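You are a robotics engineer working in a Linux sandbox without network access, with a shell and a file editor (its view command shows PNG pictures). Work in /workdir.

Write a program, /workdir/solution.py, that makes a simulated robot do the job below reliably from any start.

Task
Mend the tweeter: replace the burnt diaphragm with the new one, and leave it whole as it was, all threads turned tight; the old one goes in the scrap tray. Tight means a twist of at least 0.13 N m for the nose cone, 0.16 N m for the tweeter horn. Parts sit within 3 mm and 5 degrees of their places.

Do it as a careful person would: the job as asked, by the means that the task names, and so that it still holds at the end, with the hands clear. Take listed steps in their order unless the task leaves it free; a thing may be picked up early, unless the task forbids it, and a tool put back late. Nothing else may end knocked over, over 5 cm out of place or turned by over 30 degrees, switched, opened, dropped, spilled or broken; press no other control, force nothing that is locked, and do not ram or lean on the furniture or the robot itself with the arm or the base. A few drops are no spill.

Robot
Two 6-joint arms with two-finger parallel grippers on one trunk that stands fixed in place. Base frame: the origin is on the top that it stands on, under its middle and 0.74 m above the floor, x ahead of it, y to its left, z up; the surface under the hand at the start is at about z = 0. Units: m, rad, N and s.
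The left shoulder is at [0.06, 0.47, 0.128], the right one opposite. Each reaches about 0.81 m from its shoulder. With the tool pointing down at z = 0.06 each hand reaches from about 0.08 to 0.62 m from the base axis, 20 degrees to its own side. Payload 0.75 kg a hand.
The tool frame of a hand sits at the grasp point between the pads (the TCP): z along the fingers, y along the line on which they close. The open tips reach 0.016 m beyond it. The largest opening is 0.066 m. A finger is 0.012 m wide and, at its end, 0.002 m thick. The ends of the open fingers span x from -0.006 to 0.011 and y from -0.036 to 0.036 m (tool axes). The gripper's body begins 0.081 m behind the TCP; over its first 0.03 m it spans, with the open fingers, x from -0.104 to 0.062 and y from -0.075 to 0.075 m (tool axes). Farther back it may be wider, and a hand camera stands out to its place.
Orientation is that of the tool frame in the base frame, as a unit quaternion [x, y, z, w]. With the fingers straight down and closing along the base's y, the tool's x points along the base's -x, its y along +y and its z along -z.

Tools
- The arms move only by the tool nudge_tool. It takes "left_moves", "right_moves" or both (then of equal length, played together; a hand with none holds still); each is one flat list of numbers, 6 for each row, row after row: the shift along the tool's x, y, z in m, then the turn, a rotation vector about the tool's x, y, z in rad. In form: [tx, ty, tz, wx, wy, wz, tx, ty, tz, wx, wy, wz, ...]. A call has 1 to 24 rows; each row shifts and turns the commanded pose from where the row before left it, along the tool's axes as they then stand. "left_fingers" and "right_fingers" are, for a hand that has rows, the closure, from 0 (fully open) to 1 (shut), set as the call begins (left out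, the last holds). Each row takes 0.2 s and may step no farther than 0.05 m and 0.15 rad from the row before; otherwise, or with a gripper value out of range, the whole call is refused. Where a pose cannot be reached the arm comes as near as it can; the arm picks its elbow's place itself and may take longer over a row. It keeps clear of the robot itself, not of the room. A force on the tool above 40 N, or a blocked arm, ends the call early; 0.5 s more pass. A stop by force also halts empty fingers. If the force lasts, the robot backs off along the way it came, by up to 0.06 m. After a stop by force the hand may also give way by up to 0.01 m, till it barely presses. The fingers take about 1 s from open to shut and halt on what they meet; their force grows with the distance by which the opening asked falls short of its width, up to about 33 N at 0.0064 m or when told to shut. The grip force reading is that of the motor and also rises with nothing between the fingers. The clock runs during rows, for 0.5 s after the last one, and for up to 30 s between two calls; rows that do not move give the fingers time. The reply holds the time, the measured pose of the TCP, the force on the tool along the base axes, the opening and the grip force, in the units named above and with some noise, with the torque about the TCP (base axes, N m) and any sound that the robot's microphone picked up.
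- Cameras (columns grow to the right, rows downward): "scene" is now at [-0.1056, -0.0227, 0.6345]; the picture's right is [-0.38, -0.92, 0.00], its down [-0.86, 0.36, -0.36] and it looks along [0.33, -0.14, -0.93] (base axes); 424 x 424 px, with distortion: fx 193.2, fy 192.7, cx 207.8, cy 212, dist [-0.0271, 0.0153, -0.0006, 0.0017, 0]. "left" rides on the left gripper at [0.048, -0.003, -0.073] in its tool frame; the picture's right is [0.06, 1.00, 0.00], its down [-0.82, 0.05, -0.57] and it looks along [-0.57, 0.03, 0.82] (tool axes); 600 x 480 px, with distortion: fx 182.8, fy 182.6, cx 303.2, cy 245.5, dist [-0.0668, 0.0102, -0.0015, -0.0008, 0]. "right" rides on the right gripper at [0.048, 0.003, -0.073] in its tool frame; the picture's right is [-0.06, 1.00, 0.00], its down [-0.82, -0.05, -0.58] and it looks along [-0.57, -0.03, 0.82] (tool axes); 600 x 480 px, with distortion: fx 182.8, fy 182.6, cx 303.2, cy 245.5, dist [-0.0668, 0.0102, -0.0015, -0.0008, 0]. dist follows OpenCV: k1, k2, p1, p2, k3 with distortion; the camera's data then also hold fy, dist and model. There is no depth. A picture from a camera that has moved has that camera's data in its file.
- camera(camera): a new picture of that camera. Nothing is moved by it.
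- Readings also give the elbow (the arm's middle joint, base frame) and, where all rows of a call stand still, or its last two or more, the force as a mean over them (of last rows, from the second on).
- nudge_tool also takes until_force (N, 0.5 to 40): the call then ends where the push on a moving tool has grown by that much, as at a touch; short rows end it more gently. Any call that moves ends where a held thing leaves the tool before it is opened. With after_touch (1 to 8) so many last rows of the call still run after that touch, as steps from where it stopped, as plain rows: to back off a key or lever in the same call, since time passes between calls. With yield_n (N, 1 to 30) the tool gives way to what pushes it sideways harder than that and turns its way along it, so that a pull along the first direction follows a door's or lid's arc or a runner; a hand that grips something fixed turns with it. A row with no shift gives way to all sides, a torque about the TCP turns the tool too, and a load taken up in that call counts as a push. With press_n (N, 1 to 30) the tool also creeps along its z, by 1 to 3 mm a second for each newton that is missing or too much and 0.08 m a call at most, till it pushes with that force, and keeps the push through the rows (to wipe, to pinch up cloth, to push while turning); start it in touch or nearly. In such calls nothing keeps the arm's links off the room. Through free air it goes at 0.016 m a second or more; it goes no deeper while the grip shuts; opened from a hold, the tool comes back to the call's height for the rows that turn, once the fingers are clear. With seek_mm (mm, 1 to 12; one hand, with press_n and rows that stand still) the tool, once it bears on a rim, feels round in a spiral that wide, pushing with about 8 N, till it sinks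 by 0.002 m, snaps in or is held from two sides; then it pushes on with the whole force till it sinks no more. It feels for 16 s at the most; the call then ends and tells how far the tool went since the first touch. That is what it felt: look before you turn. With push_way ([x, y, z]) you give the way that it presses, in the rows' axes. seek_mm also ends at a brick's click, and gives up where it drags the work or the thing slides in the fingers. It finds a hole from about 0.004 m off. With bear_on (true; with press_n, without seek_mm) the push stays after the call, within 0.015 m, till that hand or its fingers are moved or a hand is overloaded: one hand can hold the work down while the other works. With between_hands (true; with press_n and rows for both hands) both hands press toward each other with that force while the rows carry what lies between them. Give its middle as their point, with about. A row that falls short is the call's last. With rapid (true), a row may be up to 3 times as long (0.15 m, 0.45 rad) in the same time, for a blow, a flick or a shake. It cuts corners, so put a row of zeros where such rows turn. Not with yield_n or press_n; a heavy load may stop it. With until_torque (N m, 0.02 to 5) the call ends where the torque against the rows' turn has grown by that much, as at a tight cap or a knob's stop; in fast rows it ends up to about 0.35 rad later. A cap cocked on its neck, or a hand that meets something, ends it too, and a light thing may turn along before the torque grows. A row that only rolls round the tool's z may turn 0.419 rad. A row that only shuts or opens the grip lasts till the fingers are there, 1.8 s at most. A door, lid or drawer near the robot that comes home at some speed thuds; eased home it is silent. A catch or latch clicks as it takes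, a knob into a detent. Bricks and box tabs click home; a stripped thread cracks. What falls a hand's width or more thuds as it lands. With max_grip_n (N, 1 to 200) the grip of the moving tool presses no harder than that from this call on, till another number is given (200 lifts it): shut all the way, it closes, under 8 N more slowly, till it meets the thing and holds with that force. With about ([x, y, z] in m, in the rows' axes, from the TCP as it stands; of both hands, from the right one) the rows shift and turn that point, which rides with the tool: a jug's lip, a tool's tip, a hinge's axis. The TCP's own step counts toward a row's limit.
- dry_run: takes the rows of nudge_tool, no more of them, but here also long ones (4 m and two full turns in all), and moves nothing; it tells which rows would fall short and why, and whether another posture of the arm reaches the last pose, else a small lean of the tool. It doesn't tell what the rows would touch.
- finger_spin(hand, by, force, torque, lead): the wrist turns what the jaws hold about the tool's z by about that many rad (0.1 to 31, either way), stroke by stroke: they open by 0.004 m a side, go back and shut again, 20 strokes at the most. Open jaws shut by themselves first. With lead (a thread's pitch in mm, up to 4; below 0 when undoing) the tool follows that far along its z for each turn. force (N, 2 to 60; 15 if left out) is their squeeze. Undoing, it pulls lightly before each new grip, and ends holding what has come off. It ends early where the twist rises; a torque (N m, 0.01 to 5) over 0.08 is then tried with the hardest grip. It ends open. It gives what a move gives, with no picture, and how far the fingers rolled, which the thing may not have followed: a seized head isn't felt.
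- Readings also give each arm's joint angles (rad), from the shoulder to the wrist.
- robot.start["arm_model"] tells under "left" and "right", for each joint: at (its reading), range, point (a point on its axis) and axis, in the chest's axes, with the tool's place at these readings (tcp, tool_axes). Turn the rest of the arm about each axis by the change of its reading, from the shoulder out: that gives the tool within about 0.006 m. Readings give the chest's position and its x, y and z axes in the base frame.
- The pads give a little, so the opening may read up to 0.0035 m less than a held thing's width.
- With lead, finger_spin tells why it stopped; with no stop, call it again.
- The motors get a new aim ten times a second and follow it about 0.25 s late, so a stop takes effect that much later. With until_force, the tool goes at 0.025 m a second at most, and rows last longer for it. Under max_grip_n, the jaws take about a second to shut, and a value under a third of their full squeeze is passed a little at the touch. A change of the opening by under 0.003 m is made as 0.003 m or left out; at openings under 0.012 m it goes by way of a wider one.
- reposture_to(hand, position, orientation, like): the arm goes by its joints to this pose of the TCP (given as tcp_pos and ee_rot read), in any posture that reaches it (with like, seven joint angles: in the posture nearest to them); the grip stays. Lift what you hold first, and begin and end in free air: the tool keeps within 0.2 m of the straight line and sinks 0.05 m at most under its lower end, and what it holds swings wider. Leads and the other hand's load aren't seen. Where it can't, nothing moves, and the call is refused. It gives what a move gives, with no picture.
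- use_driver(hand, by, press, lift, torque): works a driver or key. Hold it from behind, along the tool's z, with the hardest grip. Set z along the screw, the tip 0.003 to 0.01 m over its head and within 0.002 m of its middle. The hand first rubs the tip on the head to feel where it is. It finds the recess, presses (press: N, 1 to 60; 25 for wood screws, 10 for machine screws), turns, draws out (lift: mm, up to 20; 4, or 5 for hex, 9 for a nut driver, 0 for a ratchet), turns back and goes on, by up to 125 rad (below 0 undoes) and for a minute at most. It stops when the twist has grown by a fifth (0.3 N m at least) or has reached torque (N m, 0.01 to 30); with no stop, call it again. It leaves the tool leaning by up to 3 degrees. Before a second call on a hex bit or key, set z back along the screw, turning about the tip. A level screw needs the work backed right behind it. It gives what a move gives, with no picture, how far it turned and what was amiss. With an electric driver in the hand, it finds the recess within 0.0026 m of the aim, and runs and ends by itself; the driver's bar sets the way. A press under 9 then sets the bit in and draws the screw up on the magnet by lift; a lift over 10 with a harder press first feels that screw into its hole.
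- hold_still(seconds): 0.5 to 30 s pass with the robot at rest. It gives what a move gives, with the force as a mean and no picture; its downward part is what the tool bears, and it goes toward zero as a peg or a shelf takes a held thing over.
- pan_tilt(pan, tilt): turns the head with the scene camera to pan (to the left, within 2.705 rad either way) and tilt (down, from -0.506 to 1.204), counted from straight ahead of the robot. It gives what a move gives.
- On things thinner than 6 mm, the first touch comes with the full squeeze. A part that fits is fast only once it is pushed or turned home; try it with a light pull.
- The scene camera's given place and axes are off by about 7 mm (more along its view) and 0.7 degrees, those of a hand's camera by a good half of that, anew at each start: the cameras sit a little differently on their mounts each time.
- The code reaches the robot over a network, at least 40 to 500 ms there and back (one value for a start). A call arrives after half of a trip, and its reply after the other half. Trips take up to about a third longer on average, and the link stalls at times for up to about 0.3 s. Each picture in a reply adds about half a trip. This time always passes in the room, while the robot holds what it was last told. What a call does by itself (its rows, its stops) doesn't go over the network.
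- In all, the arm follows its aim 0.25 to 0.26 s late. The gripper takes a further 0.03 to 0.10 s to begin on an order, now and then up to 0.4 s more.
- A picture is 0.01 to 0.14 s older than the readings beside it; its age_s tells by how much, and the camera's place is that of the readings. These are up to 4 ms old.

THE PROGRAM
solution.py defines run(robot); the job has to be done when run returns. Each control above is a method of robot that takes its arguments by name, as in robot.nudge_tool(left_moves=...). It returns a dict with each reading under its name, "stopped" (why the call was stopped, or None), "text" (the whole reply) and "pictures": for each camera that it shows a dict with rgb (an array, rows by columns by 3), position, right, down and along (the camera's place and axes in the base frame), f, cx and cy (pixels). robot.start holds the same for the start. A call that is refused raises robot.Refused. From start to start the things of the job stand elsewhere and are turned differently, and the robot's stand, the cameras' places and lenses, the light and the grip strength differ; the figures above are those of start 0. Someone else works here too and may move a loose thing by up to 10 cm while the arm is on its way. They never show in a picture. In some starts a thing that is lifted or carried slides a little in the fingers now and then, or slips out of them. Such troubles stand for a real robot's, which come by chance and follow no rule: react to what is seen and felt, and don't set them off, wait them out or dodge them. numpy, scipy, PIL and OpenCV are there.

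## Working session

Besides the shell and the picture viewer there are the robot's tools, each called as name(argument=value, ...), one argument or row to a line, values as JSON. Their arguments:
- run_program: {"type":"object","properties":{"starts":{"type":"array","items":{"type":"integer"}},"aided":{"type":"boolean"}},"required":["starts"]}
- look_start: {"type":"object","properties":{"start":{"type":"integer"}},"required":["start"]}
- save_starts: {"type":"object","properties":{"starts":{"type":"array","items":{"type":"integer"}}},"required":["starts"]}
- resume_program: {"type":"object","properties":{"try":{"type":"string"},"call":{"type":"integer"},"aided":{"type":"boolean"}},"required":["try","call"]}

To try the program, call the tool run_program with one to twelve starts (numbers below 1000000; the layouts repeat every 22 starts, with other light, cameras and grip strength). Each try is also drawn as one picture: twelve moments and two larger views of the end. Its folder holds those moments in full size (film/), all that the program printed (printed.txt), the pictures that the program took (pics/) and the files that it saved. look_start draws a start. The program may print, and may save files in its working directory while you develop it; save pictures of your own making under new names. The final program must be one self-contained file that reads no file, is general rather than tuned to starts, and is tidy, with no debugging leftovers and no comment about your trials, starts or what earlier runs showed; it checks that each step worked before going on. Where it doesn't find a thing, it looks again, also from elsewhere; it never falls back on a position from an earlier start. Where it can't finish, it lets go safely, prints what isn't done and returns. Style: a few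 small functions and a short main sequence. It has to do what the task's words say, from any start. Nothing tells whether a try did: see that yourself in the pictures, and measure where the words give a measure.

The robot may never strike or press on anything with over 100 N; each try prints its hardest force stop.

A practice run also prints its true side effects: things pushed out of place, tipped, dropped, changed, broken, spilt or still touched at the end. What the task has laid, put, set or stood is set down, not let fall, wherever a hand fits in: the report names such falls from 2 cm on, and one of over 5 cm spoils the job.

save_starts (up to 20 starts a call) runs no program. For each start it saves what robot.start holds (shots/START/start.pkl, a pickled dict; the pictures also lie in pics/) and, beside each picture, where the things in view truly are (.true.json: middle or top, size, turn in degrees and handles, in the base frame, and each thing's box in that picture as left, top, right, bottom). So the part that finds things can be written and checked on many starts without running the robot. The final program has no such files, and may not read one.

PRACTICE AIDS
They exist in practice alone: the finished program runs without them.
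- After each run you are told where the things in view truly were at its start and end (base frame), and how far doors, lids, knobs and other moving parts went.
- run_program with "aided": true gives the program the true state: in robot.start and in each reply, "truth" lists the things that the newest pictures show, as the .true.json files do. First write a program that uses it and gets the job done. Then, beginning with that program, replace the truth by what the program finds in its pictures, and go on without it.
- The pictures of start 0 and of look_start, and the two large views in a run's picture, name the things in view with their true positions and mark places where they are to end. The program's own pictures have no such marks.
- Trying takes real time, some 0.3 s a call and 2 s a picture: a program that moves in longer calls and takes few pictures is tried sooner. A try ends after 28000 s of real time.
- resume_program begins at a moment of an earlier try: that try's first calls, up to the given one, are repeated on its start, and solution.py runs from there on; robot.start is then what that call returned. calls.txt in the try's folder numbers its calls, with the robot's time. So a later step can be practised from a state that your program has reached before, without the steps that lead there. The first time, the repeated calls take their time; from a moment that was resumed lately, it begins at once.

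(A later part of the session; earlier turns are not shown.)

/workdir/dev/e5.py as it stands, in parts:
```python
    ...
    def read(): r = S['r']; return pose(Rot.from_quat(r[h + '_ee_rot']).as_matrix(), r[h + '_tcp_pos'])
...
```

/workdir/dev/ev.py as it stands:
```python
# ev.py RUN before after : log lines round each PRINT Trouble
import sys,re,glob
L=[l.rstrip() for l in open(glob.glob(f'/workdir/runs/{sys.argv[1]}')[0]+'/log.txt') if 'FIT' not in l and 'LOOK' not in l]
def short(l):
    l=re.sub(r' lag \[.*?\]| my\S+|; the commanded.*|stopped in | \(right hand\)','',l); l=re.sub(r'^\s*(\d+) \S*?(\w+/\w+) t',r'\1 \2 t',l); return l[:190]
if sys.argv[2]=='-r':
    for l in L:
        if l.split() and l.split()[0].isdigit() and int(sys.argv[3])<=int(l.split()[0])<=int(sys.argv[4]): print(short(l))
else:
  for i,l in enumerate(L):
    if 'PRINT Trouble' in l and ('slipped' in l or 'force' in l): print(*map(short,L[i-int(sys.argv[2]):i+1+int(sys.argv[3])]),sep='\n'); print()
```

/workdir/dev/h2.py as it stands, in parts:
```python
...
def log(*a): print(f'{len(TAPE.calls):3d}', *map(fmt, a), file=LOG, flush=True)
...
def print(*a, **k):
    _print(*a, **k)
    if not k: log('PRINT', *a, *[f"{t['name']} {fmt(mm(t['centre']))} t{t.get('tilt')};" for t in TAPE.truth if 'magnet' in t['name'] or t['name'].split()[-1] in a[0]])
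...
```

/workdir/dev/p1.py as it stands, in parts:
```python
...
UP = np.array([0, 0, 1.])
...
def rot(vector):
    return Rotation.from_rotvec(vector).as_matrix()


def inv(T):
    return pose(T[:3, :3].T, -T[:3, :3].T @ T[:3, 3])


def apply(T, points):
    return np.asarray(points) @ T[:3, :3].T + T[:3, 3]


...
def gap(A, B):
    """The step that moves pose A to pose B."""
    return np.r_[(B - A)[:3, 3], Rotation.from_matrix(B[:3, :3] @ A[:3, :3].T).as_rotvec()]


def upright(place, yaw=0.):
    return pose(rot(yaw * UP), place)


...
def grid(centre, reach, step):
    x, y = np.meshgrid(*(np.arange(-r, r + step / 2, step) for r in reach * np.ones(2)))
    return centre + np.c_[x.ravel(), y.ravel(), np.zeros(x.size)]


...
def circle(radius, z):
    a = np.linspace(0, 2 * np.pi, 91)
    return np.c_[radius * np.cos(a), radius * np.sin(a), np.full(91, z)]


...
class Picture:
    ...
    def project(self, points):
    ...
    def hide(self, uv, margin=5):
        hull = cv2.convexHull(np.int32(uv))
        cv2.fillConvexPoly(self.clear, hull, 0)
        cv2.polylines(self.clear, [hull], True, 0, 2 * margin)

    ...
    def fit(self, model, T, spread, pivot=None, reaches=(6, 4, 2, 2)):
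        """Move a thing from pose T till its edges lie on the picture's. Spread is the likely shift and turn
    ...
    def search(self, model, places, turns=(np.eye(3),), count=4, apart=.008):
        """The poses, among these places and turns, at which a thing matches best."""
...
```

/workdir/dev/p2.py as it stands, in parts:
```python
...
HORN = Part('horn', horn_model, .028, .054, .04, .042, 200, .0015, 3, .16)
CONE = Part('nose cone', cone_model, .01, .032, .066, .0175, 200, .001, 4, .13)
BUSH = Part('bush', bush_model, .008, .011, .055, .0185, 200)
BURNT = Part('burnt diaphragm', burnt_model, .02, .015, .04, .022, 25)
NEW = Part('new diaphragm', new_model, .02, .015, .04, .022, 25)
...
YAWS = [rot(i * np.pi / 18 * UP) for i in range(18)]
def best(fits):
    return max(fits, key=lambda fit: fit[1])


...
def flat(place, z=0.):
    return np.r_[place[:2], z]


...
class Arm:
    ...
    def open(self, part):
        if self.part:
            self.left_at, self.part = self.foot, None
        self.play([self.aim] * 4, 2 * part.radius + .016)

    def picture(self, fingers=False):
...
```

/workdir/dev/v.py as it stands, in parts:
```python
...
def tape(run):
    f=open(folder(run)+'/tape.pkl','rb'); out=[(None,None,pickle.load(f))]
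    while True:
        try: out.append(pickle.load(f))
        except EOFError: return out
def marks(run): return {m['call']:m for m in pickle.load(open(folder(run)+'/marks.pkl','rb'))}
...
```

```bash
cd /workdir; cat > dev/k1.py <<'EOF'
from v import *
import time,collections
exec(open('/workdir/dev/p2.py').read().split('# ---- An arm')[0]) if 0 else None
PARTS={p.name:p for p in (HORN,CONE,BUSH,BURNT,NEW)}
def full_picture(C,m):
    pic=picture(C,m)
    if m['part']:
        part=PARTS[m['part']]; body = np.vstack([circle(part.radius, z) for z in (0, part.height)])
        pic.hide(pic.project(apply(m['tool'] @ m['grasp'], body)))
    return pic
if __name__=='__main__':
  tot=collections.Counter()
  for d in sorted(glob.glob('/workdir/runs/02[456]_*')):
    run=d.split('/')[-1]; M=marks(run); C=None
    for k,m in M.items():
        f=[x for x in m['fits'] if x[0]=='tweeter']
        if not f or 'find_tweeter' in m['tag']: continue
        tot[round(np.floor(f[0][2]*20)/20,2)]+=1
        if f[0][2]<.5:
            C=C or tape(run); pic=full_picture(C,m); t0=time.time()
            G=pic.search(tweeter_model,grid(flat(m['W'][:3,3]),.012,.003),[rot(a*UP)@m['W'][:3,:3] for a in np.arange(-.3,.31,.05)],4,.004)
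            T,s=best(pic.fit(tweeter_model,T,[.004]*3+[.02]*3,m['tool']) for T in G)
            print(run,k,m['tag'][-34:],m['part'],f'{f[0][2]:.2f} -> {s:.2f}',np.round(gap(m['W'],T)*[1e3,1e3,1e3,57,57,57],1),f'{time.time()-t0:.1f}s')
  print(sorted(tot.items()))
EOF
cd dev; python3 k1.py 2>&1 | cut -c1-170 | tail -120
```

```text
024_start127 31 regrip/grip_on_tweeter/look None 0.39 -> 0.55 [-3.1 -1.7 -0.2  0.1  0.   2.6] 0.1s
024_start127 37 regrip/grip_on_tweeter/look None 0.45 -> 0.53 [-3.4 -1.9 -0.3 -0.1  0.   2.8] 0.1s
024_start27 391 regrip/grip_on_tweeter/look None 0.48 -> 0.48 [ 1.3 -1.3  0.2 -0.6 -0.2  0.1] 0.1s
024_start29 199 move/lay_on_board/look new diaphragm 0.25 -> 0.38 [ 2.9 -5.3  1.6 -0.4 -1.2 10.5] 0.1s
024_start29 324 take_again/approach/look None 0.24 -> 0.84 [  3.9 -10.8   0.1  -1.1   0.2  -3. ] 0.1s
024_start33 361 regrip/grip_on_tweeter/look None 0.47 -> 0.47 [ 2.5 -0.7  0.9 -0.5 -0.2 -0.4] 0.1s
024_start54 82 regrip/grip_on_tweeter/look None 0.26 -> 0.66 [ 3.6 -3.7 -0.   0.1  0.  10.5] 0.1s
024_start54 88 regrip/grip_on_tweeter/look None 0.28 -> 0.63 [ 3.3 -4.6  0.3  0.1  0.1 10.1] 0.1s
024_start54 94 regrip/grip_on_tweeter/look None 0.33 -> 0.66 [ 0.1 -4.8 -0.1  0.2  0.  12. ] 0.1s
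024_start54 100 regrip/grip_on_tweeter/look None 0.38 -> 0.66 [ 0.2 -4.7 -0.1  0.1  0.1 12.9] 0.1s
024_start54 104 unscrew/comes_up/look nose cone 0.49 -> 0.80 [ 0.5 -2.5 -0.   0.2 -0.1 14. ] 0.1s
024_start54 130 take_off/grip_on_tweeter/look None 0.47 -> 0.66 [ 0.2  0.4  1.1 -1.3  0.8 12.5] 0.1s
024_start54 157 take_off/grip_on_tweeter/look None 0.40 -> 0.59 [ 0.4  0.4  0.8 -1.6  1.  12.9] 0.1s
024_start54 262 move/put_on/look None 0.47 -> 0.73 [-2.6 -0.5  0.5 -0.2  3.   9.4] 0.1s
024_start54 285 put_on/enter/look nose cone 0.47 -> 0.79 [-1.4 -0.9  0.4  0.4  1.8  7.8] 0.1s
024_start54 289 regrip/grip_on_tweeter/look None 0.42 -> 0.67 [-1.2 -0.6  0.4 -0.1  1.7  7.8] 0.1s
024_start98 363 take_again/approach/look None 0.13 -> 0.86 [ 4.  -9.3 -0.2 -0.3  0.2 -3.1] 0.1s
025_start44 193 move/lay_on_board/look new diaphragm 0.47 -> 0.54 [-1.7  0.6  2.1 -1.6 -0.5 -0.5] 0.1s
025_start45 376 regrip/grip_on_tweeter/look None 0.49 -> 0.49 [ 1.2 -0.6  0.6  0.4 -0.8  0.7] 0.1s
025_start51 209 move/lay_on_board/look new diaphragm 0.20 -> 0.39 [ 5.8 -7.   0.  -1.1 -0.2  0.1] 0.1s
025_start52 380 regrip/grip_on_tweeter/look None 0.48 -> 0.48 [-0.3  0.3  0.3 -0.3  0.2 -0. ] 0.1s
025_start52 385 regrip/grip_on_tweeter/look None 0.49 -> 0.49 [ 0.1 -0.  -0.2 -0.2 -0.1 -0. ] 0.1s
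025_start52 390 regrip/grip_on_tweeter/look None 0.49 -> 0.49 [ 0.7 -0.7  0.3  0.3 -0.4  0.3] 0.1s
026_start64 94 regrip/grip_on_tweeter/look None 0.23 -> 0.73 [ 2.1 -8.3 -0.2 -0.1  0.  -3.1] 0.1s
026_start66 199 move/lay_on_board/look new diaphragm 0.42 -> 0.43 [-1.1  0.6  1.8 -0.9 -0.8  1.5] 0.1s
026_start75 29 regrip/grip_on_tweeter/look None 0.49 -> 0.50 [-0.   0.4  0.1  0.1  0.   0.1] 0.1s
026_start75 85 regrip/grip_on_tweeter/look None 0.42 -> 0.69 [ 4.9 -4.6  0.1  0.1  0.1  0.4] 0.1s
026_start75 90 regrip/grip_on_tweeter/look None 0.16 -> 0.70 [-10.9   5.8   0.1   0.2   0.2 -14.8] 0.1s
026_start75 97 regrip/grip_on_tweeter/look None 0.43 -> 0.73 [ -1.9   1.2   0.4  -0.1   0.1 -15.1] 0.1s
026_start75 110 regrip/grip_on_tweeter/look None 0.50 -> 0.77 [ -1.9  -5.4  -2.2  -2.5   1.  -18.7] 0.1s
026_start75 137 move/take_off/look None 0.47 -> 0.77 [ -0.4  -0.3  -0.2  -2.1   0.7 -18.5] 0.1s
026_start75 139 take_off/grip_on_tweeter/look None 0.42 -> 0.72 [  0.3  -0.4   0.4  -2.1  -0.5 -18.7] 0.1s
026_start75 164 take_off/grip_on_tweeter/look None 0.39 -> 0.68 [  0.1  -0.1   0.3  -1.6  -1.2 -18.9] 0.1s
026_start75 334 regrip/grip_on_tweeter/look None 0.46 -> 0.75 [ -0.6  -1.4   0.1  -1.8   0.9 -18.6] 0.1s
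026_start75 340 regrip/grip_on_tweeter/look None 0.44 -> 0.75 [ -0.7  -3.8  -0.5  -1.7   1.4 -20.2] 0.1s
026_start75 346 regrip/grip_on_tweeter/look None 0.46 -> 0.72 [ -0.2  -3.9  -0.1  -1.3   1.9 -23.6] 0.1s
026_start75 353 regrip/grip_on_tweeter/look None 0.43 -> 0.68 [  0.2   0.6   1.4  -1.    1.8 -23.9] 0.1s
026_start75 360 regrip/grip_on_tweeter/look None 0.42 -> 0.68 [ -1.3  -0.2   0.3   0.4   1.4 -23.2] 0.1s
026_start75 366 regrip/grip_on_tweeter/look None 0.44 -> 0.44 [  1.7  -3.4   1.6  -0.8  -2.4 -18.1] 0.1s
026_start75 402 put_on/enter/look horn 0.49 -> 0.49 [-0.8 -2.3  0.7 -0.5  0.5 -3.5] 0.1s
026_start75 406 regrip/grip_on_tweeter/look None 0.35 -> 0.37 [-1.   1.1  0.4  1.4  1.1  5.6] 0.1s
026_start75 413 regrip/grip_on_tweeter/look None 0.31 -> 0.35 [-2.4 -1.4  0.6  1.7  1.2  2.5] 0.1s
026_start75 418 regrip/grip_on_tweeter/look None 0.39 -> 0.40 [-1.9 -2.3  2.  -2.4  0.3 -7.2] 0.1s
026_start75 423 regrip/grip_on_tweeter/look None 0.38 -> 0.41 [  1.   -1.9   1.6   1.   -3.7 -16.5] 0.1s
026_start75 430 move/put_on/look None 0.39 -> 0.43 [ -3.9  -0.4   0.    1.1   2.2 -12.5] 0.1s
026_start77 393 regrip/grip_on_tweeter/look None 0.50 -> 0.50 [ 0.8  0.2  0.2 -0.1 -0.3  0.8] 0.1s
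[(np.float64(0.1), 1), (np.float64(0.15), 2), (np.float64(0.2), 2), (np.float64(0.25), 3), (np.float64(0.3), 2), (np.float64(0.35), 8), (np.float64(0.4), 10), (np.float64
```

```bash
cd /workdir; cat > dev/k2.py <<'EOF'
from k1 import *
n=0;D=[]
for d in sorted(glob.glob('/workdir/runs/02[456]_*')):
    run=d.split('/')[-1]; M=marks(run); C=None
    for k,m in M.items():
        f=[x for x in m['fits'] if x[0]=='tweeter']
        if not f or 'find_tweeter' in m['tag']: continue
        n+=1
        if f[0][2]<.6:
            C=C or tape(run); pic=full_picture(C,m); t0=time.time()
            G=pic.search(tweeter_model,grid(flat(m['W'][:3,3]),.016,.004),YAWS,12,.004)
            T,s=best(pic.fit(tweeter_model,T,[.02]*3+[.1]*3,m['tool'],(10,6,4,3,2,2)) for T in G)
            a,b=inv(f[0][1])@m['tool'],inv(T)@m['tool']
            if abs(gap(a,b)[5])>1.6: b=upright(np.zeros(3),np.pi)@b
            g=gap(a,b)*[1e3,1e3,1e3,57,57,57]; D.append((s-f[0][2],np.linalg.norm(g[:3])))
            if np.linalg.norm(g[:3])>1.2 or s<f[0][2]-.05 or f[0][2]<.42: print(run,k,m['tag'][-28:],m['part'],f'{f[0][2]:.2f} -> {s:.2f}',np.round(g,1),f'{time.time()-t0:.1f}s')
print(n,len(D))
EOF
cd dev; python3 k2.py 2>&1 | cut -c1-150 | tail -70
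```

```text
024_start54 128 move/take_off/look None 0.56 -> 0.77 [ -2.5   0.8  -0.3  -0.5  -1.8 -12.6] 0.2s
024_start54 136 move/take_off/look bush 0.57 -> 0.83 [ -1.6   0.7  -0.2  -0.6  -1.1 -12.3] 0.2s
024_start54 151 take_off/approach/look None 0.58 -> 0.79 [ -2.1   2.   -0.5  -0.5  -1.6 -12.5] 0.2s
024_start54 155 move/take_off/look None 0.54 -> 0.71 [ -2.3   0.7  -0.5  -0.5  -1.8 -12.9] 0.2s
024_start54 157 ake_off/grip_on_tweeter/look None 0.40 -> 0.59 [ -0.8   0.5  -0.5  -0.6  -1.1 -12.6] 0.2s
024_start54 163 move/take_off/look burnt diaphragm 0.55 -> 0.84 [ -2.5   1.1  -0.3  -0.6  -1.7 -12.6] 0.2s
024_start54 226 put_on/approach/look new diaphragm 0.58 -> 0.88 [ -1.9   1.3  -0.2  -0.7  -1.4 -12. ] 0.2s
024_start54 228 put_on/enter/look new diaphragm 0.54 -> 0.82 [ -1.8   1.1  -0.7  -0.7  -1.6 -11.9] 0.2s
024_start54 230 put_on/enter/look new diaphragm 0.52 -> 0.81 [ -1.4   1.6  -0.8  -1.4  -1.3 -11.1] 0.2s
024_start54 237 move/put_on/look None 0.57 -> 0.73 [ -1.7   2.   -0.6  -1.5  -1.2 -10. ] 0.2s
024_start54 251 put_on/approach/look bush 0.55 -> 0.81 [-2.3  2.7 -0.3 -1.7 -1.7 -9.3] 0.2s
024_start54 254 put_on/enter/look bush 0.54 -> 0.82 [-1.7  2.  -0.4 -1.5 -1.6 -9.5] 0.2s
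024_start54 256 put_on/enter/look bush 0.53 -> 0.78 [-0.9  2.9 -0.3 -2.7 -1.1 -9.5] 0.2s
024_start54 262 move/put_on/look None 0.47 -> 0.72 [-0.6  3.5 -0.8 -2.8 -0.6 -8.4] 0.2s
024_start54 281 put_on/approach/look nose cone 0.53 -> 0.94 [-0.3  2.5 -0.4 -1.9 -0.3 -8.1] 0.2s
024_start54 283 put_on/enter/look nose cone 0.53 -> 0.86 [-0.   2.1 -0.3 -1.8 -0.3 -7.9] 0.2s
024_start54 285 put_on/enter/look nose cone 0.47 -> 0.80 [-0.6  1.3 -0.4 -1.6 -0.6 -7.5] 0.2s
024_start54 289 regrip/grip_on_tweeter/look None 0.42 -> 0.70 [-0.9  1.8 -0.3 -2.2 -1.1 -7.2] 0.2s
024_start98 363 take_again/approach/look None 0.13 -> 0.87 [ 5.5  9.8 -0.6 -0.3  0.7  5. ] 0.2s
025_start44 193 move/lay_on_board/look new diaphragm 0.47 -> 0.45 [ -1.3 -91.4   7.4   0.5  -2.9 -71.5] 0.1s
025_start51 209 move/lay_on_board/look new diaphragm 0.20 -> 0.37 [ 24.  -19.6   3.6  -3.8  -3.4 -23. ] 0.2s
026_start64 94 regrip/grip_on_tweeter/look None 0.23 -> 0.70 [ 3.3  0.   0.9 -1.2  0.6  2.6] 0.2s
026_start66 199 move/lay_on_board/look new diaphragm 0.42 -> 0.56 [  -9.9 -108.5    4.3   -1.9   -1.3  -86.4] 0.1s
026_start75 85 regrip/grip_on_tweeter/look None 0.42 -> 0.69 [ 1.4  1.9  3.1 -0.3  1.3 -0. ] 0.2s
026_start75 90 regrip/grip_on_tweeter/look None 0.16 -> 0.70 [  2.6 -11.6   1.4  -0.4  -0.1  13.6] 0.2s
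026_start75 102 unscrew/comes_up/look nose cone 0.54 -> 0.91 [-1.6  0.   0.   0.3 -1.8 16.7] 0.2s
026_start75 104 unscrew/comes_up/look nose cone 0.56 -> 0.90 [-2.  -0.  -0.1  0.3 -2.2 17.7] 0.2s
026_start75 106 unscrew/comes_up/look nose cone 0.56 -> 0.91 [-2.2 -0.1 -0.1  0.4 -2.4 18.5] 0.2s
026_start75 110 regrip/grip_on_tweeter/look None 0.50 -> 0.77 [-3.3 -0.9  0.4  1.  -2.1 18. ] 0.2s
026_start75 114 unscrew/comes_up/look nose cone 0.56 -> 0.92 [-2.3 -0.1 -0.1  0.1 -2.6 18.2] 0.2s
026_start75 116 unscrew/comes_up/look nose cone 0.59 -> 0.94 [-2.1 -0.4 -0.   0.  -2.7 18.3] 0.2s
026_start75 133 take_off/approach/look None 0.52 -> 0.78 [-2.9 -2.3 -0.1  0.4 -2.2 18.7] 0.2s
026_start75 137 move/take_off/look None 0.47 -> 0.76 [-2.  -2.3  0.3  1.3 -1.7 18.8] 0.2s
026_start75 139 ake_off/grip_on_tweeter/look None 0.42 -> 0.73 [-1.  -1.3  1.   1.9 -1.  19.4] 0.2s
026_start75 145 move/take_off/look bush 0.54 -> 0.91 [-2.  -2.6  0.1  1.5 -1.  19.2] 0.2s
026_start75 160 take_off/approach/look None 0.56 -> 0.78 [-0.6 -3.8  0.2  1.8 -1.  18.5] 0.2s
026_start75 162 move/take_off/look None 0.51 -> 0.73 [-0.4 -2.2  0.4  1.8 -0.8 19. ] 0.2s
026_start75 164 ake_off/grip_on_tweeter/look None 0.39 -> 0.69 [ 0.4 -0.9  0.4  1.3 -0.6 19. ] 0.2s
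026_start75 171 move/take_off/look burnt diaphragm 0.56 -> 0.92 [-1.6 -3.5 -0.1  2.4 -0.8 18.9] 0.2s
026_start75 242 put_on/approach/look new diaphragm 0.57 -> 0.92 [-1.6 -4.5  0.1  3.1 -1.2 18.9] 0.2s
026_start75 245 put_on/enter/look new diaphragm 0.55 -> 0.89 [-1.3 -3.  -0.3  2.5 -1.8 18.5] 0.2s
026_start75 247 put_on/enter/look new diaphragm 0.52 -> 0.85 [-1.  -3.7  0.2  3.5 -0.7 18.6] 0.2s
026_start75 254 move/put_on/look None 0.56 -> 0.76 [-1.  -2.8  0.6  2.3 -1.2 18.4] 0.2s
026_start75 282 put_on/approach/look bush 0.55 -> 0.89 [-0.1 -5.1 -0.3  2.6 -1.1 18.4] 0.2s
026_start75 285 put_on/enter/look bush 0.55 -> 0.88 [-1.1 -3.9  0.2  3.  -1.2 18.8] 0.2s
026_start75 287 put_on/enter/look bush 0.52 -> 0.87 [-0.8 -2.6  0.3  2.7 -1.2 18.5] 0.2s
026_start75 289 put_on/enter/look bush 0.54 -> 0.90 [-1.1 -3.1  0.2  3.  -1.1 18.6] 0.2s
026_start75 291 put_on/enter/look bush 0.53 -> 0.88 [ 0.1 -3.   0.2  3.3 -0.8 18.8] 0.2s
026_start75 293 put_on/enter/look bush 0.53 -> 0.89 [-0.3 -3.9 -0.2  3.1 -0.9 18.5] 0.2s
026_start75 295 put_on/enter/look bush 0.51 -> 0.84 [-1.5 -2.8  0.5  2.5 -1.  17.8] 0.2s
026_start75 301 move/put_on/look None 0.55 -> 0.80 [-0.9 -2.9  0.8  2.3 -0.6 18.3] 0.2s
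026_start75 322 put_on/approach/look nose cone 0.58 -> 0.91 [ 1.2 -3.4 -0.2  1.6 -0.1 17.8] 0.2s
026_start75 328 put_on/enter/look nose cone 0.57 -> 0.90 [-1.8  0.4 -0.   0.1 -1.1 18.5] 0.2s
026_start75 330 put_on/enter/look nose cone 0.56 -> 0.92 [-2.   0.5  0.2  0.1 -2.2 18.6] 0.2s
026_start75 334 regrip/grip_on_tweeter/look None 0.46 -> 0.75 [-1.7  1.4  0.2 -0.4 -2.1 18.9] 0.2s
026_start75 340 regrip/grip_on_tweeter/look None 0.44 -> 0.76 [-2.4  2.1  0.5 -1.1 -2.2 20.5] 0.2s
026_start75 346 regrip/grip_on_tweeter/look None 0.46 -> 0.74 [-2.1  1.2 -0.3 -0.8 -1.  23.3] 0.2s
026_start75 360 regrip/grip_on_tweeter/look None 0.42 -> 0.71 [ 0.1  1.1 -0.  -1.4 -0.4 22.5] 0.2s
026_start75 366 regrip/grip_on_tweeter/look None 0.44 -> 0.70 [-1.2  2.  -0.  -0.6 -0.9 23.4] 0.2s
026_start75 373 move/put_on/look None 0.54 -> 0.79 [-2.5  0.4 -0.   0.1 -1.3 26.7] 0.2s
026_start75 393 put_on/approach/look horn 0.53 -> 0.92 [-0.8  2.5 -0.3 -0.8 -1.4 26.7] 0.2s
026_start75 397 put_on/enter/look horn 0.53 -> 0.96 [-2.6  1.3 -0.9 -1.3 -1.3 26. ] 0.2s
026_start75 400 put_on/enter/look horn 0.53 -> 0.89 [-2.   0.7 -1.  -1.6 -0.9 25.2] 0.2s
026_start75 402 put_on/enter/look horn 0.49 -> 0.84 [-0.2  2.5  0.  -1.9 -0.3 26. ] 0.2s
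026_start75 406 regrip/grip_on_tweeter/look None 0.35 -> 0.60 [-0.   2.5  0.3 -1.9  0.1 25.1] 0.2s
026_start75 413 regrip/grip_on_tweeter/look None 0.31 -> 0.58 [-0.7  3.   0.3 -1.7 -0.4 30.8] 0.2s
026_start75 418 regrip/grip_on_tweeter/look None 0.39 -> 0.61 [-0.3  3.2  0.  -2.5 -0.7 30.6] 0.2s
026_start75 423 regrip/grip_on_tweeter/look None 0.38 -> 0.61 [-1.   2.5  0.2 -1.9 -2.  30.5] 0.2s
026_start75 430 move/put_on/look None 0.39 -> 0.65 [-1.4  2.2  0.1 -1.1 -1.  31.3] 0.2s
2051 373
```

```bash
cd /workdir; cat > dev/k3.py <<'EOF'
from v import *
import collections,re
agg=collections.defaultdict(lambda:[0,0,0,0]); ends=[]
for d in sorted(x for p in sys.argv[1:] for x in glob.glob(f'/workdir/runs/{p}*')):
    run=d.split('/')[-1]; C=tape(run); tags={}
    for l in open(d+'/log.txt'):
        m=re.match(r'\s*(\d+) (\S+) t\d+ ',l)
        if m: tags[int(m[1])]=m[2]+' '+(re.search(r'TRUE (\w+)',l) or [0,''])[1]
    last=first=None; big=[]
    for k,c in enumerate(C):
        t=next((t for t in c[2].get('truth') or [] if 'magnet' in t['name']),None)
        if not t: continue
        p=np.r_[t['centre'][:2],t['yaw']]
        if first is None: first=p
        if last is not None:
            dp,dy=np.linalg.norm(p[:2]-last[:2])*1e3,(p[2]-last[2]+180)%360-180
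            a=agg[tags.get(k,'?')]; a[0]+=dp*(dp>1.5); a[1]+=abs(dy)*(abs(dy)>1); a[2]+=dp>1.5
            if dp>4 or abs(dy)>3: big.append(f"{k}:{tags.get(k,'?').split('/',1)[-1]} {dp:.0f}mm {dy:.0f}d")
        last=p
    print(run,f'{np.linalg.norm(last[:2]-first[:2])*1e3:.0f}mm {(last[2]-first[2]+180)%360-180:.0f}deg',*big[:5],sep=' | ')
for k,a in sorted(agg.items(),key=lambda x:-x[1][0])[:14]: print(k,np.round(a[:3]))
EOF
cd dev; python3 k3.py 024 025 026 2>&1 | cut -c1-260
```

```text
024_start122 | 9mm -2deg
024_start127 | 9mm 2deg
024_start142 | 30mm 8deg | 35:unscrew/roll horn 4mm 2d | 106:unscrew/roll nose 4mm 1d | 395:put_on/open nose 7mm -1d
024_start26 | 17mm 0deg
024_start27 | 20mm 5deg
024_start28 | 13mm 2deg
024_start29 | 28mm -6deg | 318:run_down/roll nose 10mm -4d | 345:unscrew/roll nose 0mm 5d | 364:unscrew/roll nose 5mm -3d
024_start31 | 6mm -2deg | 89:regrip/open nose 5mm 0d
024_start33 | 13mm 3deg
024_start54 | 22mm 7deg | 79:unscrew/roll nose 2mm 11d
024_start76 | 12mm -4deg
024_start98 | 30mm -9deg | 357:run_down/roll nose 10mm -3d
025_start44 | 11mm -11deg | 360:run_down/roll horn 3mm -6d
025_start45 | 16mm -4deg
025_start46 | 10mm -1deg | 92:regrip/open nose 5mm 1d
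025_start47 | 17mm -2deg
025_start51 | 14mm 1deg | 90:regrip/open nose 5mm 1d
025_start52 | 8mm 0deg
025_start57 | 5mm 0deg
025_start58 | 7mm 4deg
025_start59 | 2mm -1deg
025_start60 | 7mm 2deg
025_start62 | 13mm 3deg
025_start63 | 11mm 3deg | 27:unscrew/roll horn 4mm 3d
026_start58 | 12mm -4deg
026_start60 | 9mm -2deg
026_start64 | 17mm -4deg | 92:regrip/open nose 6mm -1d | 93:regrip/roll nose 4mm -4d
026_start65 | 11mm 2deg
026_start66 | 7mm -2deg
026_start67 | 5mm 2deg
026_start70 | 12mm -2deg
026_start71 | 22mm -1deg
026_start72 | 13mm -2deg
026_start75 | 30mm -33deg | 83:regrip/open nose 6mm 0d | 89:regrip/roll nose 21mm -16d | 94:unscrew/roll nose 9mm 0d | 105:comes_up/glide nose 4mm -1d | 343:run_down/roll nose 4mm -3d
026_start77 | 13mm 3deg
026_start83 | 12mm 2deg
put_on/run_down/roll nose [115.  31.  37.]
take_off/unscrew/roll nose [82. 25. 29.]
put_on/run_down/roll horn [68. 29. 27.]
take_off/unscrew/roll horn [62. 28. 25.]
unscrew/regrip/open nose [37.  0.  8.]
unscrew/regrip/roll nose [25. 20.  2.]
put_on/enter/stir nose [11.  0.  5.]
move/put_on/open nose [10.  0.  2.]
unscrew/comes_up/glide nose [8. 0. 3.]
put_on/enter/settle nose [3. 0. 1.]
tighten/regrip/open nose [2. 0. 1.]
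put_on/enter/stir horn [2. 4. 1.]
mend/rest/travel  [0. 0. 0.]
rest/travel/settle  [0. 0. 0.]
```

```bash
cd /workdir/dev; python3 - <<'EOF'
from v import *
C=tape('026_start70'); s=C[0][2]
for side in 'left','right':
    m=s['arm_model'][side]; print(side, np.round(m['axis'],2).tolist(), np.round(m['at'],2), m['range'])
EOF
cd ..; python3 dev/ev.py '026_start70' -r 375 420 | cut -c1-190
```

```text
left [[0.0, 0.0, -1.0], [0.88, 0.48, 0.0], [0.0, 0.0, 0.0], [0.88, 0.48, 0.0], [-0.46, 0.83, -0.32], [0.88, 0.48, -0.0], [0.01, -0.02, 1.0]] [1.07 0.42 0.   0.83 0.   1.92 1.06] [[-3.05433, 3.05433], [-1.81514, 1.22173], [0.0, 0.0], [0.03491, 3.10669], [-3.05433, 3.05433], [-1.8326, 2.19911], [-3.05433, 3.05433]]
right [[0.0, 0.0, 1.0], [-0.78, 0.62, 0.0], [0.0, 0.0, 0.0], [-0.78, 0.62, 0.0], [0.62, 0.78, 0.04], [-0.78, 0.62, -0.0], [-0.01, -0.02, -1.0]] [ 0.9   0.24  0.    1.29 -0.    1.64  0.89] [[-3.05433, 3.05433], [-1.81514, 1.22173], [0.0, 0.0], [0.03491, 3.10669], [-3.05433, 3.05433], [-1.8326, 2.19911], [-3.05433, 3.05433]]
375 put_on/open t948 r tcp [0.1 -0.5 83.8] tilt [0.1 0] q6 1.461 F [-0.3 -2 -0.5] Tz 0.08 w 36.2 0.1 TRUE nose [0 0 66] y90 t0
376 put_on/glide t951 r tcp [0.7 0.8 128.5] tilt [0.1 0.1] q6 1.459 F [0.2 1 -3.9] Tz -0.05 w 36.2 0.1 TRUE nose [0 0 66] y90 t0
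377   RISE nose cone 0.9 TRUE nose [0 0 66] y90 t0
377 WRONG horn [49.5 -40.1 0]
378 pick_up/open t954 r tcp [-0.2 0.6 130.3] tilt [-0.2 0.2] q6 1.459 F [-0.1 2.4 -2] Tz -0.04 w 66.1 0 TRUE nose [0 0 66] y90 t0
379 viewpoints/travel t959 r tcp [151.1 -399.2 128] tilt [-0.9 1.5] q6 0.073 F [-4 0.7 -1.5] Tz -0.04 w 66.1 0.1 TRUE nose [0 0 66] y90 t0
380 viewpoints/travel t961 r tcp [204.9 -389.6 131.4] tilt [-0.9 1.5] q6 0.061 F [-5.3 -0.3 -2.4] Tz -0.11 w 66.1 0 TRUE nose [0 0 66] y90 t0
381 travel/settle t964 r tcp [207.3 -390.6 130.8] tilt [-0.8 1.5] q6 0.056 F [3.4 -0.1 0.3] Tz 0.08 w 66.1 0 TRUE nose [0 0 66] y90 t0
383 close_in/travel t967 r tcp [155.2 -333.6 134] tilt [0.2 -0.1] q6 0.087 F [5.6 2 0.5] Tz 0.09 w 66.1 0.1 TRUE nose [0 0 66] y90 t0
384 travel/settle t971 r tcp [153.4 -333.8 134.6] tilt [0.1 -0.3] q6 0.089 F [1.7 -0.1 -0.1] Tz 0.04 w 66.1 0.1 TRUE nose [0 0 66] y90 t0
386 close_in/settle t976 r tcp [161 -331.3 81.4] tilt [0.1 0.1] q6 0.099 F [-0.5 0.2 -0.1] Tz 0.02 w 66.1 0.1 TRUE nose [0 0 66] y90 t0
387 close_in/settle t979 r tcp [159.9 -331.2 79.4] tilt [0 0.1] q6 0.103 F [2.2 0.8 -1] Tz 0.02 w 66.1 0 TRUE nose [0 0 66] y90 t0
388 close_in/settle t983 r tcp [158.3 -332 80.8] tilt [-0.2 0] q6 0.103 F [-0.8 -0.1 -1.5] Tz 0 w 66.1 0 TRUE nose [0 0 66] y90 t0
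390 pick_up/glide t986 r tcp [161.4 -331 41.4] tilt [0.1 -0.2] q6 0.117 F [0.7 0.3 2.1] Tz 0.04 w 66.1 0 TRUE nose [0 0 66] y90 t0
391 grip_loose/settle t990 r tcp [161.1 -330.3 43.3] tilt [0.1 -0.2] q6 0.119 F [1.1 0.6 -0.8] Tz 0.04 w 66.1 0 TRUE nose [0 0 66] y90 t0
392 grip_loose/settle t994 r tcp [158.3 -331.1 41.9] tilt [-0.2 0] q6 0.112 F [-0.8 0.3 -0.9] Tz 0.02 w 66.1 0 TRUE nose [0 0 66] y90 t0
393 grip_loose/grip t996 r tcp [158.6 -330.9 42] tilt [-0.1 0.1] q6 0.115 F [1.5 1 0.1] Tz 0.07 w 54.8 32.6 TRUE nose [0 0 66] y90 t0
394 pick_up/glide t998 r foot [160 -329.6 19.3] tilt [-0.1 0.1] q6 0.113 F [0.1 -0.1 0.7] Tz -0.02 w 54.8 32.6 TRUE horn [159 -327 1] y354 t0
395 approach/travel t1003 r foot [22.7 -24.2 125.1] tilt [0.7 -0.8] q6 1.578 F [-1.8 -7.6 -5.1] Tz -0.06 w 54.5 31.6 TRUE horn [18 -23 103] y317 t1
396 approach/travel t1005 r foot [2.3 1.1 121.4] tilt [0.8 -0.5] q6 1.564 F [-0.9 -2 -0.6] Tz -0.1 w 54.5 32 TRUE horn [-2 2 100] y321 t1
397 travel/settle t1008 r foot [0.9 -1.8 113.5] tilt [0.5 -1.7] q6 1.564 F [0.7 1.5 -1.7] Tz 0.01 w 54.5 32.4 TRUE horn [-3 -1 92] y321 t2
398 approach/roll t1012 r foot [1.1 -1.1 113.7] tilt [0.8 -1.3] q6 -2.833 F [0.6 5.4 -0.6] Tz -0.1 w 54.5 32.4 TRUE horn [1 2 92] y213 t2
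400 enter/settle t1016 r foot [1.3 -0.3 102.9] tilt [0.3 0] q6 -2.847 F [-0.3 -2.1 -3.5] Tz 0.07 w 54.5 32.1 TRUE horn [2 2 82] y213 t1
401 enter/settle t1020 r foot [0.6 1.8 102.9] tilt [0.4 0.3] q6 -2.845 F [1.4 7.7 -0.7] Tz 0.03 w 54.5 32.3 TRUE horn [2 4 82] y213 t2
402 enter/settle t1024 r foot [0.6 -0.7 102.2] tilt [-0.2 0] q6 -2.85 F [0.2 2.3 -2.8] Tz 0.04 w 54.5 32.8 TRUE horn [2 2 81] y213 t1
404 enter/glide t1026 r foot [0.7 0.1 84.8] tilt [0.1 0.4] q6 -2.845 F [0.8 -0.8 1.1] Tz 0.07 w 13.3 0.1 TRUE horn [3 4 46] y212 t4 STOP row 8: the held thing left the tool
404 PRINT Trouble with the horn: it has slipped out of the fingers. tweeter magnet [146 -23 37] t0; tweeter horn [149 -19 73] t4;
405 let_go/open t1029 r tcp [1.2 -0.4 126.7] tilt [0.1 0] q6 -2.843 F [0.3 -3.9 -1] Tz -0.01 w 65.5 0.2 TRUE horn [3 4 46] y212 t4
406 let_go/travel t1030 r tcp [0.4 -2.5 127.8] tilt [-0.1 -0.7] q6 -3.056 F [-0.9 -3.7 -2.6] Tz -0.09 w 65.5 0 TRUE horn [3 4 46] y212 t4  NOTE right hand out of reach, approached as far as 
407 travel/settle t1034 r tcp [-1.5 2.4 131.1] tilt [0.3 0.3] q6 -3.06 F [-0.3 -0.2 -1.4] Tz -0.02 w 65.5 0 TRUE horn [3 4 46] y212 t4
408 approach/travel t1035 r tcp [-1.5 2.4 131.2] tilt [0.3 0.3] q6 -3.06 F [0.4 2.8 0.6] Tz 0.05 w 65.5 0.1 TRUE horn [3 4 46] y212 t4  NOTE right hand out of reach, approached as far as the
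409 travel/settle t1039 r tcp [-2.5 -0.2 134.9] tilt [0.2 -0.3] q6 -3.058 F [-0.3 -4.5 -1.2] Tz -0.04 w 65.5 0.1 TRUE horn [3 4 46] y212 t4
410   RISE horn None TRUE horn [3 4 46] y212 t4
410 WRONG horn [-24.2 -96.7 0]
411 pick_up/open t1041 r tcp [-2.3 -0.4 134.4] tilt [0.2 -0.3] q6 -3.058 F [-1 -3.6 -1.7] Tz -0.05 w 65.5 0.2 TRUE horn [3 4 46] y212 t4
412 viewpoints/travel t1042 r tcp [-2.5 1.7 134.3] tilt [0.2 0.2] q6 -3.058 F [-0.6 2.6 0.9] Tz -0.07 w 65.5 0 TRUE horn [3 4 46] y212 t4  NOTE right hand out of reach, approached as far as 
413 travel/settle t1047 r tcp [-23.1 -99.6 133.7] tilt [0.2 0] q6 -3.032 F [-0.1 0 -0.7] Tz -0.03 w 65.5 0 TRUE horn [3 4 46] y212 t4
415 viewpoints/travel t1049 r tcp [-23.4 -101.2 133.9] tilt [0.2 -0.5] q6 -3.051 F [0 -2.7 -2.3] Tz -0.12 w 65.5 0.1 TRUE horn [3 4 46] y212 t4  NOTE right hand out of reach, approached as f
416 travel/settle t1051 r tcp [-23.9 -95.4 190] tilt [0 -0.7] q6 -3.058 F [0.4 -0.2 -3.8] Tz -0.09 w 65.5 0 TRUE horn [3 4 46] y212 t4  NOTE right hand out of reach, approached as far as the
418 viewpoints/travel t1053 r tcp [-24.5 -93.1 194.5] tilt [0.1 0.8] q6 -3.06 F [1.1 4.7 -0.7] Tz 0.01 w 65.5 0 TRUE horn [3 4 46] y212 t4  NOTE right hand out of reach, approached as far as
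419 travel/settle t1055 r tcp [-27.2 -99.1 250.8] tilt [0.2 -0.5] q6 -3.06 F [0.4 -1.2 -3.3] Tz -0.03 w 65.5 0.1 TRUE horn [3 4 46] y212 t4  NOTE right hand out of reach, approached as far a
```

```bash
cd /workdir/dev; cat g1.py sd.py | head -70; python3 v.py 026_start70 | tr ')' '\n' | tail -32 | tr '\n' ' '; python3 v.py 026_start70 3 1.2 100,0,500,400 399_ 403_ 410_ && echo ok
```

```text
# g1.py RUN... : in-hand fits against the truth (tool frame, mm)
from v import *
for run in sys.argv[1:]:
    print(run)
    for k,m in marks(run).items():
        for name,T,s in m['fits'][:1]:
            if not(m['part'] and name in m['part']): continue
            tr={t['name']:t for t in m['truth']}; P=[p for p in (HORN,CONE,BUSH,BURNT,NEW) if p.name==m['part']][0]
            t=[v for n,v in tr.items() if P.name in n]; G=inv(m['tool'])@T; out=''
            tw=[f for f in m['fits'] if f[0]=='tweeter' and f[2]>.42]
            if t and tw:
                W=tw[0][1]; rel=np.array(t[0]['centre'])-flat(tr['tweeter magnet']['centre'])-P.height/2*UP
                true=apply(inv(m['tool']),W[:3,3]+W[:3,:3]@rot(-heading(W)*UP)@rel); out=f'true {np.round(1000*(true-m["grasp"][:3,3]),1)} t{t[0]["tilt"]}'
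            print(' ',k,m['tag'][-18:].ljust(18),name.ljust(5),f'{s:.2f}','fit',np.round(1000*(G-m['grasp'])[:3,3],1),np.round(np.degrees(G[:2,2]),1),out)
# slides in hand: jumps of (true - est) foot while held
import glob,sys,re,numpy as np
for pre in sys.argv[1:]:
  for d in sorted(glob.glob(f'/workdir/runs/{pre}*')):
    last=None; out=[]
    for l in open(d+'/log.txt'):
        m=re.match(r'\s*(\d+) (\S+) t(\d+) (.) (foot|tcp) \[(.*?)\].*TRUE (\w+) +\[(.*?)\] y\S+ t(\d+)',l)
        if not m: continue
        if m[5]=='tcp': last=None; continue
        e=np.array(m[8].split(),float)-np.array(m[6].split(),float); tilt=int(m[9])
        if last is not None and not re.search('stir|roll|travel|slide_home|set_down',m[2]) and (abs(e[2]-last[0][2])>2.2 or abs(tilt-last[1])>3 or np.linalg.norm(e-last[0])>3.5):
            out.append(f"{m[1]} {m[2][-20:]} {m[7]} {np.round(e-last[0],1)} t{last[1]}>{tilt}")
        elif last is not None and re.search('travel',m[2]) and (abs(e[2]-last[0][2])>4.5 or abs(tilt-last[1])>3):
            out.append(f"{m[1]} {m[2][-20:]} {m[7]} {np.round(e-last[0],1)} t{last[1]}>{tilt}")
        last=e,tilt
    if out: print(d.split('/')[-1],len(out),out[:4])
, (290, 'put_on/approach/look' , (294, 'put_on/enter/look' , (296, 'put_on/enter/look' , (302, 'move/put_on/look' , (307, 'pick_up/pick_up/close_in' , (310, 'pick_up/pick_up/close_in' , (326, 'put_on/approach/look' , (330, 'put_on/enter/look' , (332, 'put_on/enter/look' , (336, 'regrip/grip_on_tweeter/look' , (343, 'regrip/grip_on_tweeter/look' , (349, 'regrip/grip_on_tweeter/look' , (356, 'regrip/grip_on_tweeter/look' , (363, 'regrip/grip_on_tweeter/look' , (370, 'regrip/grip_on_tweeter/look' , (377, 'move/put_on/look' , (382, 'pick_up/pick_up/close_in' , (385, 'pick_up/pick_up/close_in' , (389,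 'pick_up/pick_up/close_in' , (399, 'put_on/approach/look' , (403, 'put_on/enter/look' , (410, 'take_again/approach/look' , (414, 'pick_up/pick_up/close_in' , (417, 'pick_up/pick_up/close_in' , (420, 'pick_up/pick_up/close_in' , (428, 'take_again/approach/look' , (432, 'pick_up/pick_up/close_in' , (435, 'pick_up/pick_up/close_in' , (438, 'pick_up/pick_up/close_in' , (441, 'pick_up/pick_up/close_in' , (444, 'pick_up/pick_up/close_in' ] ok
```

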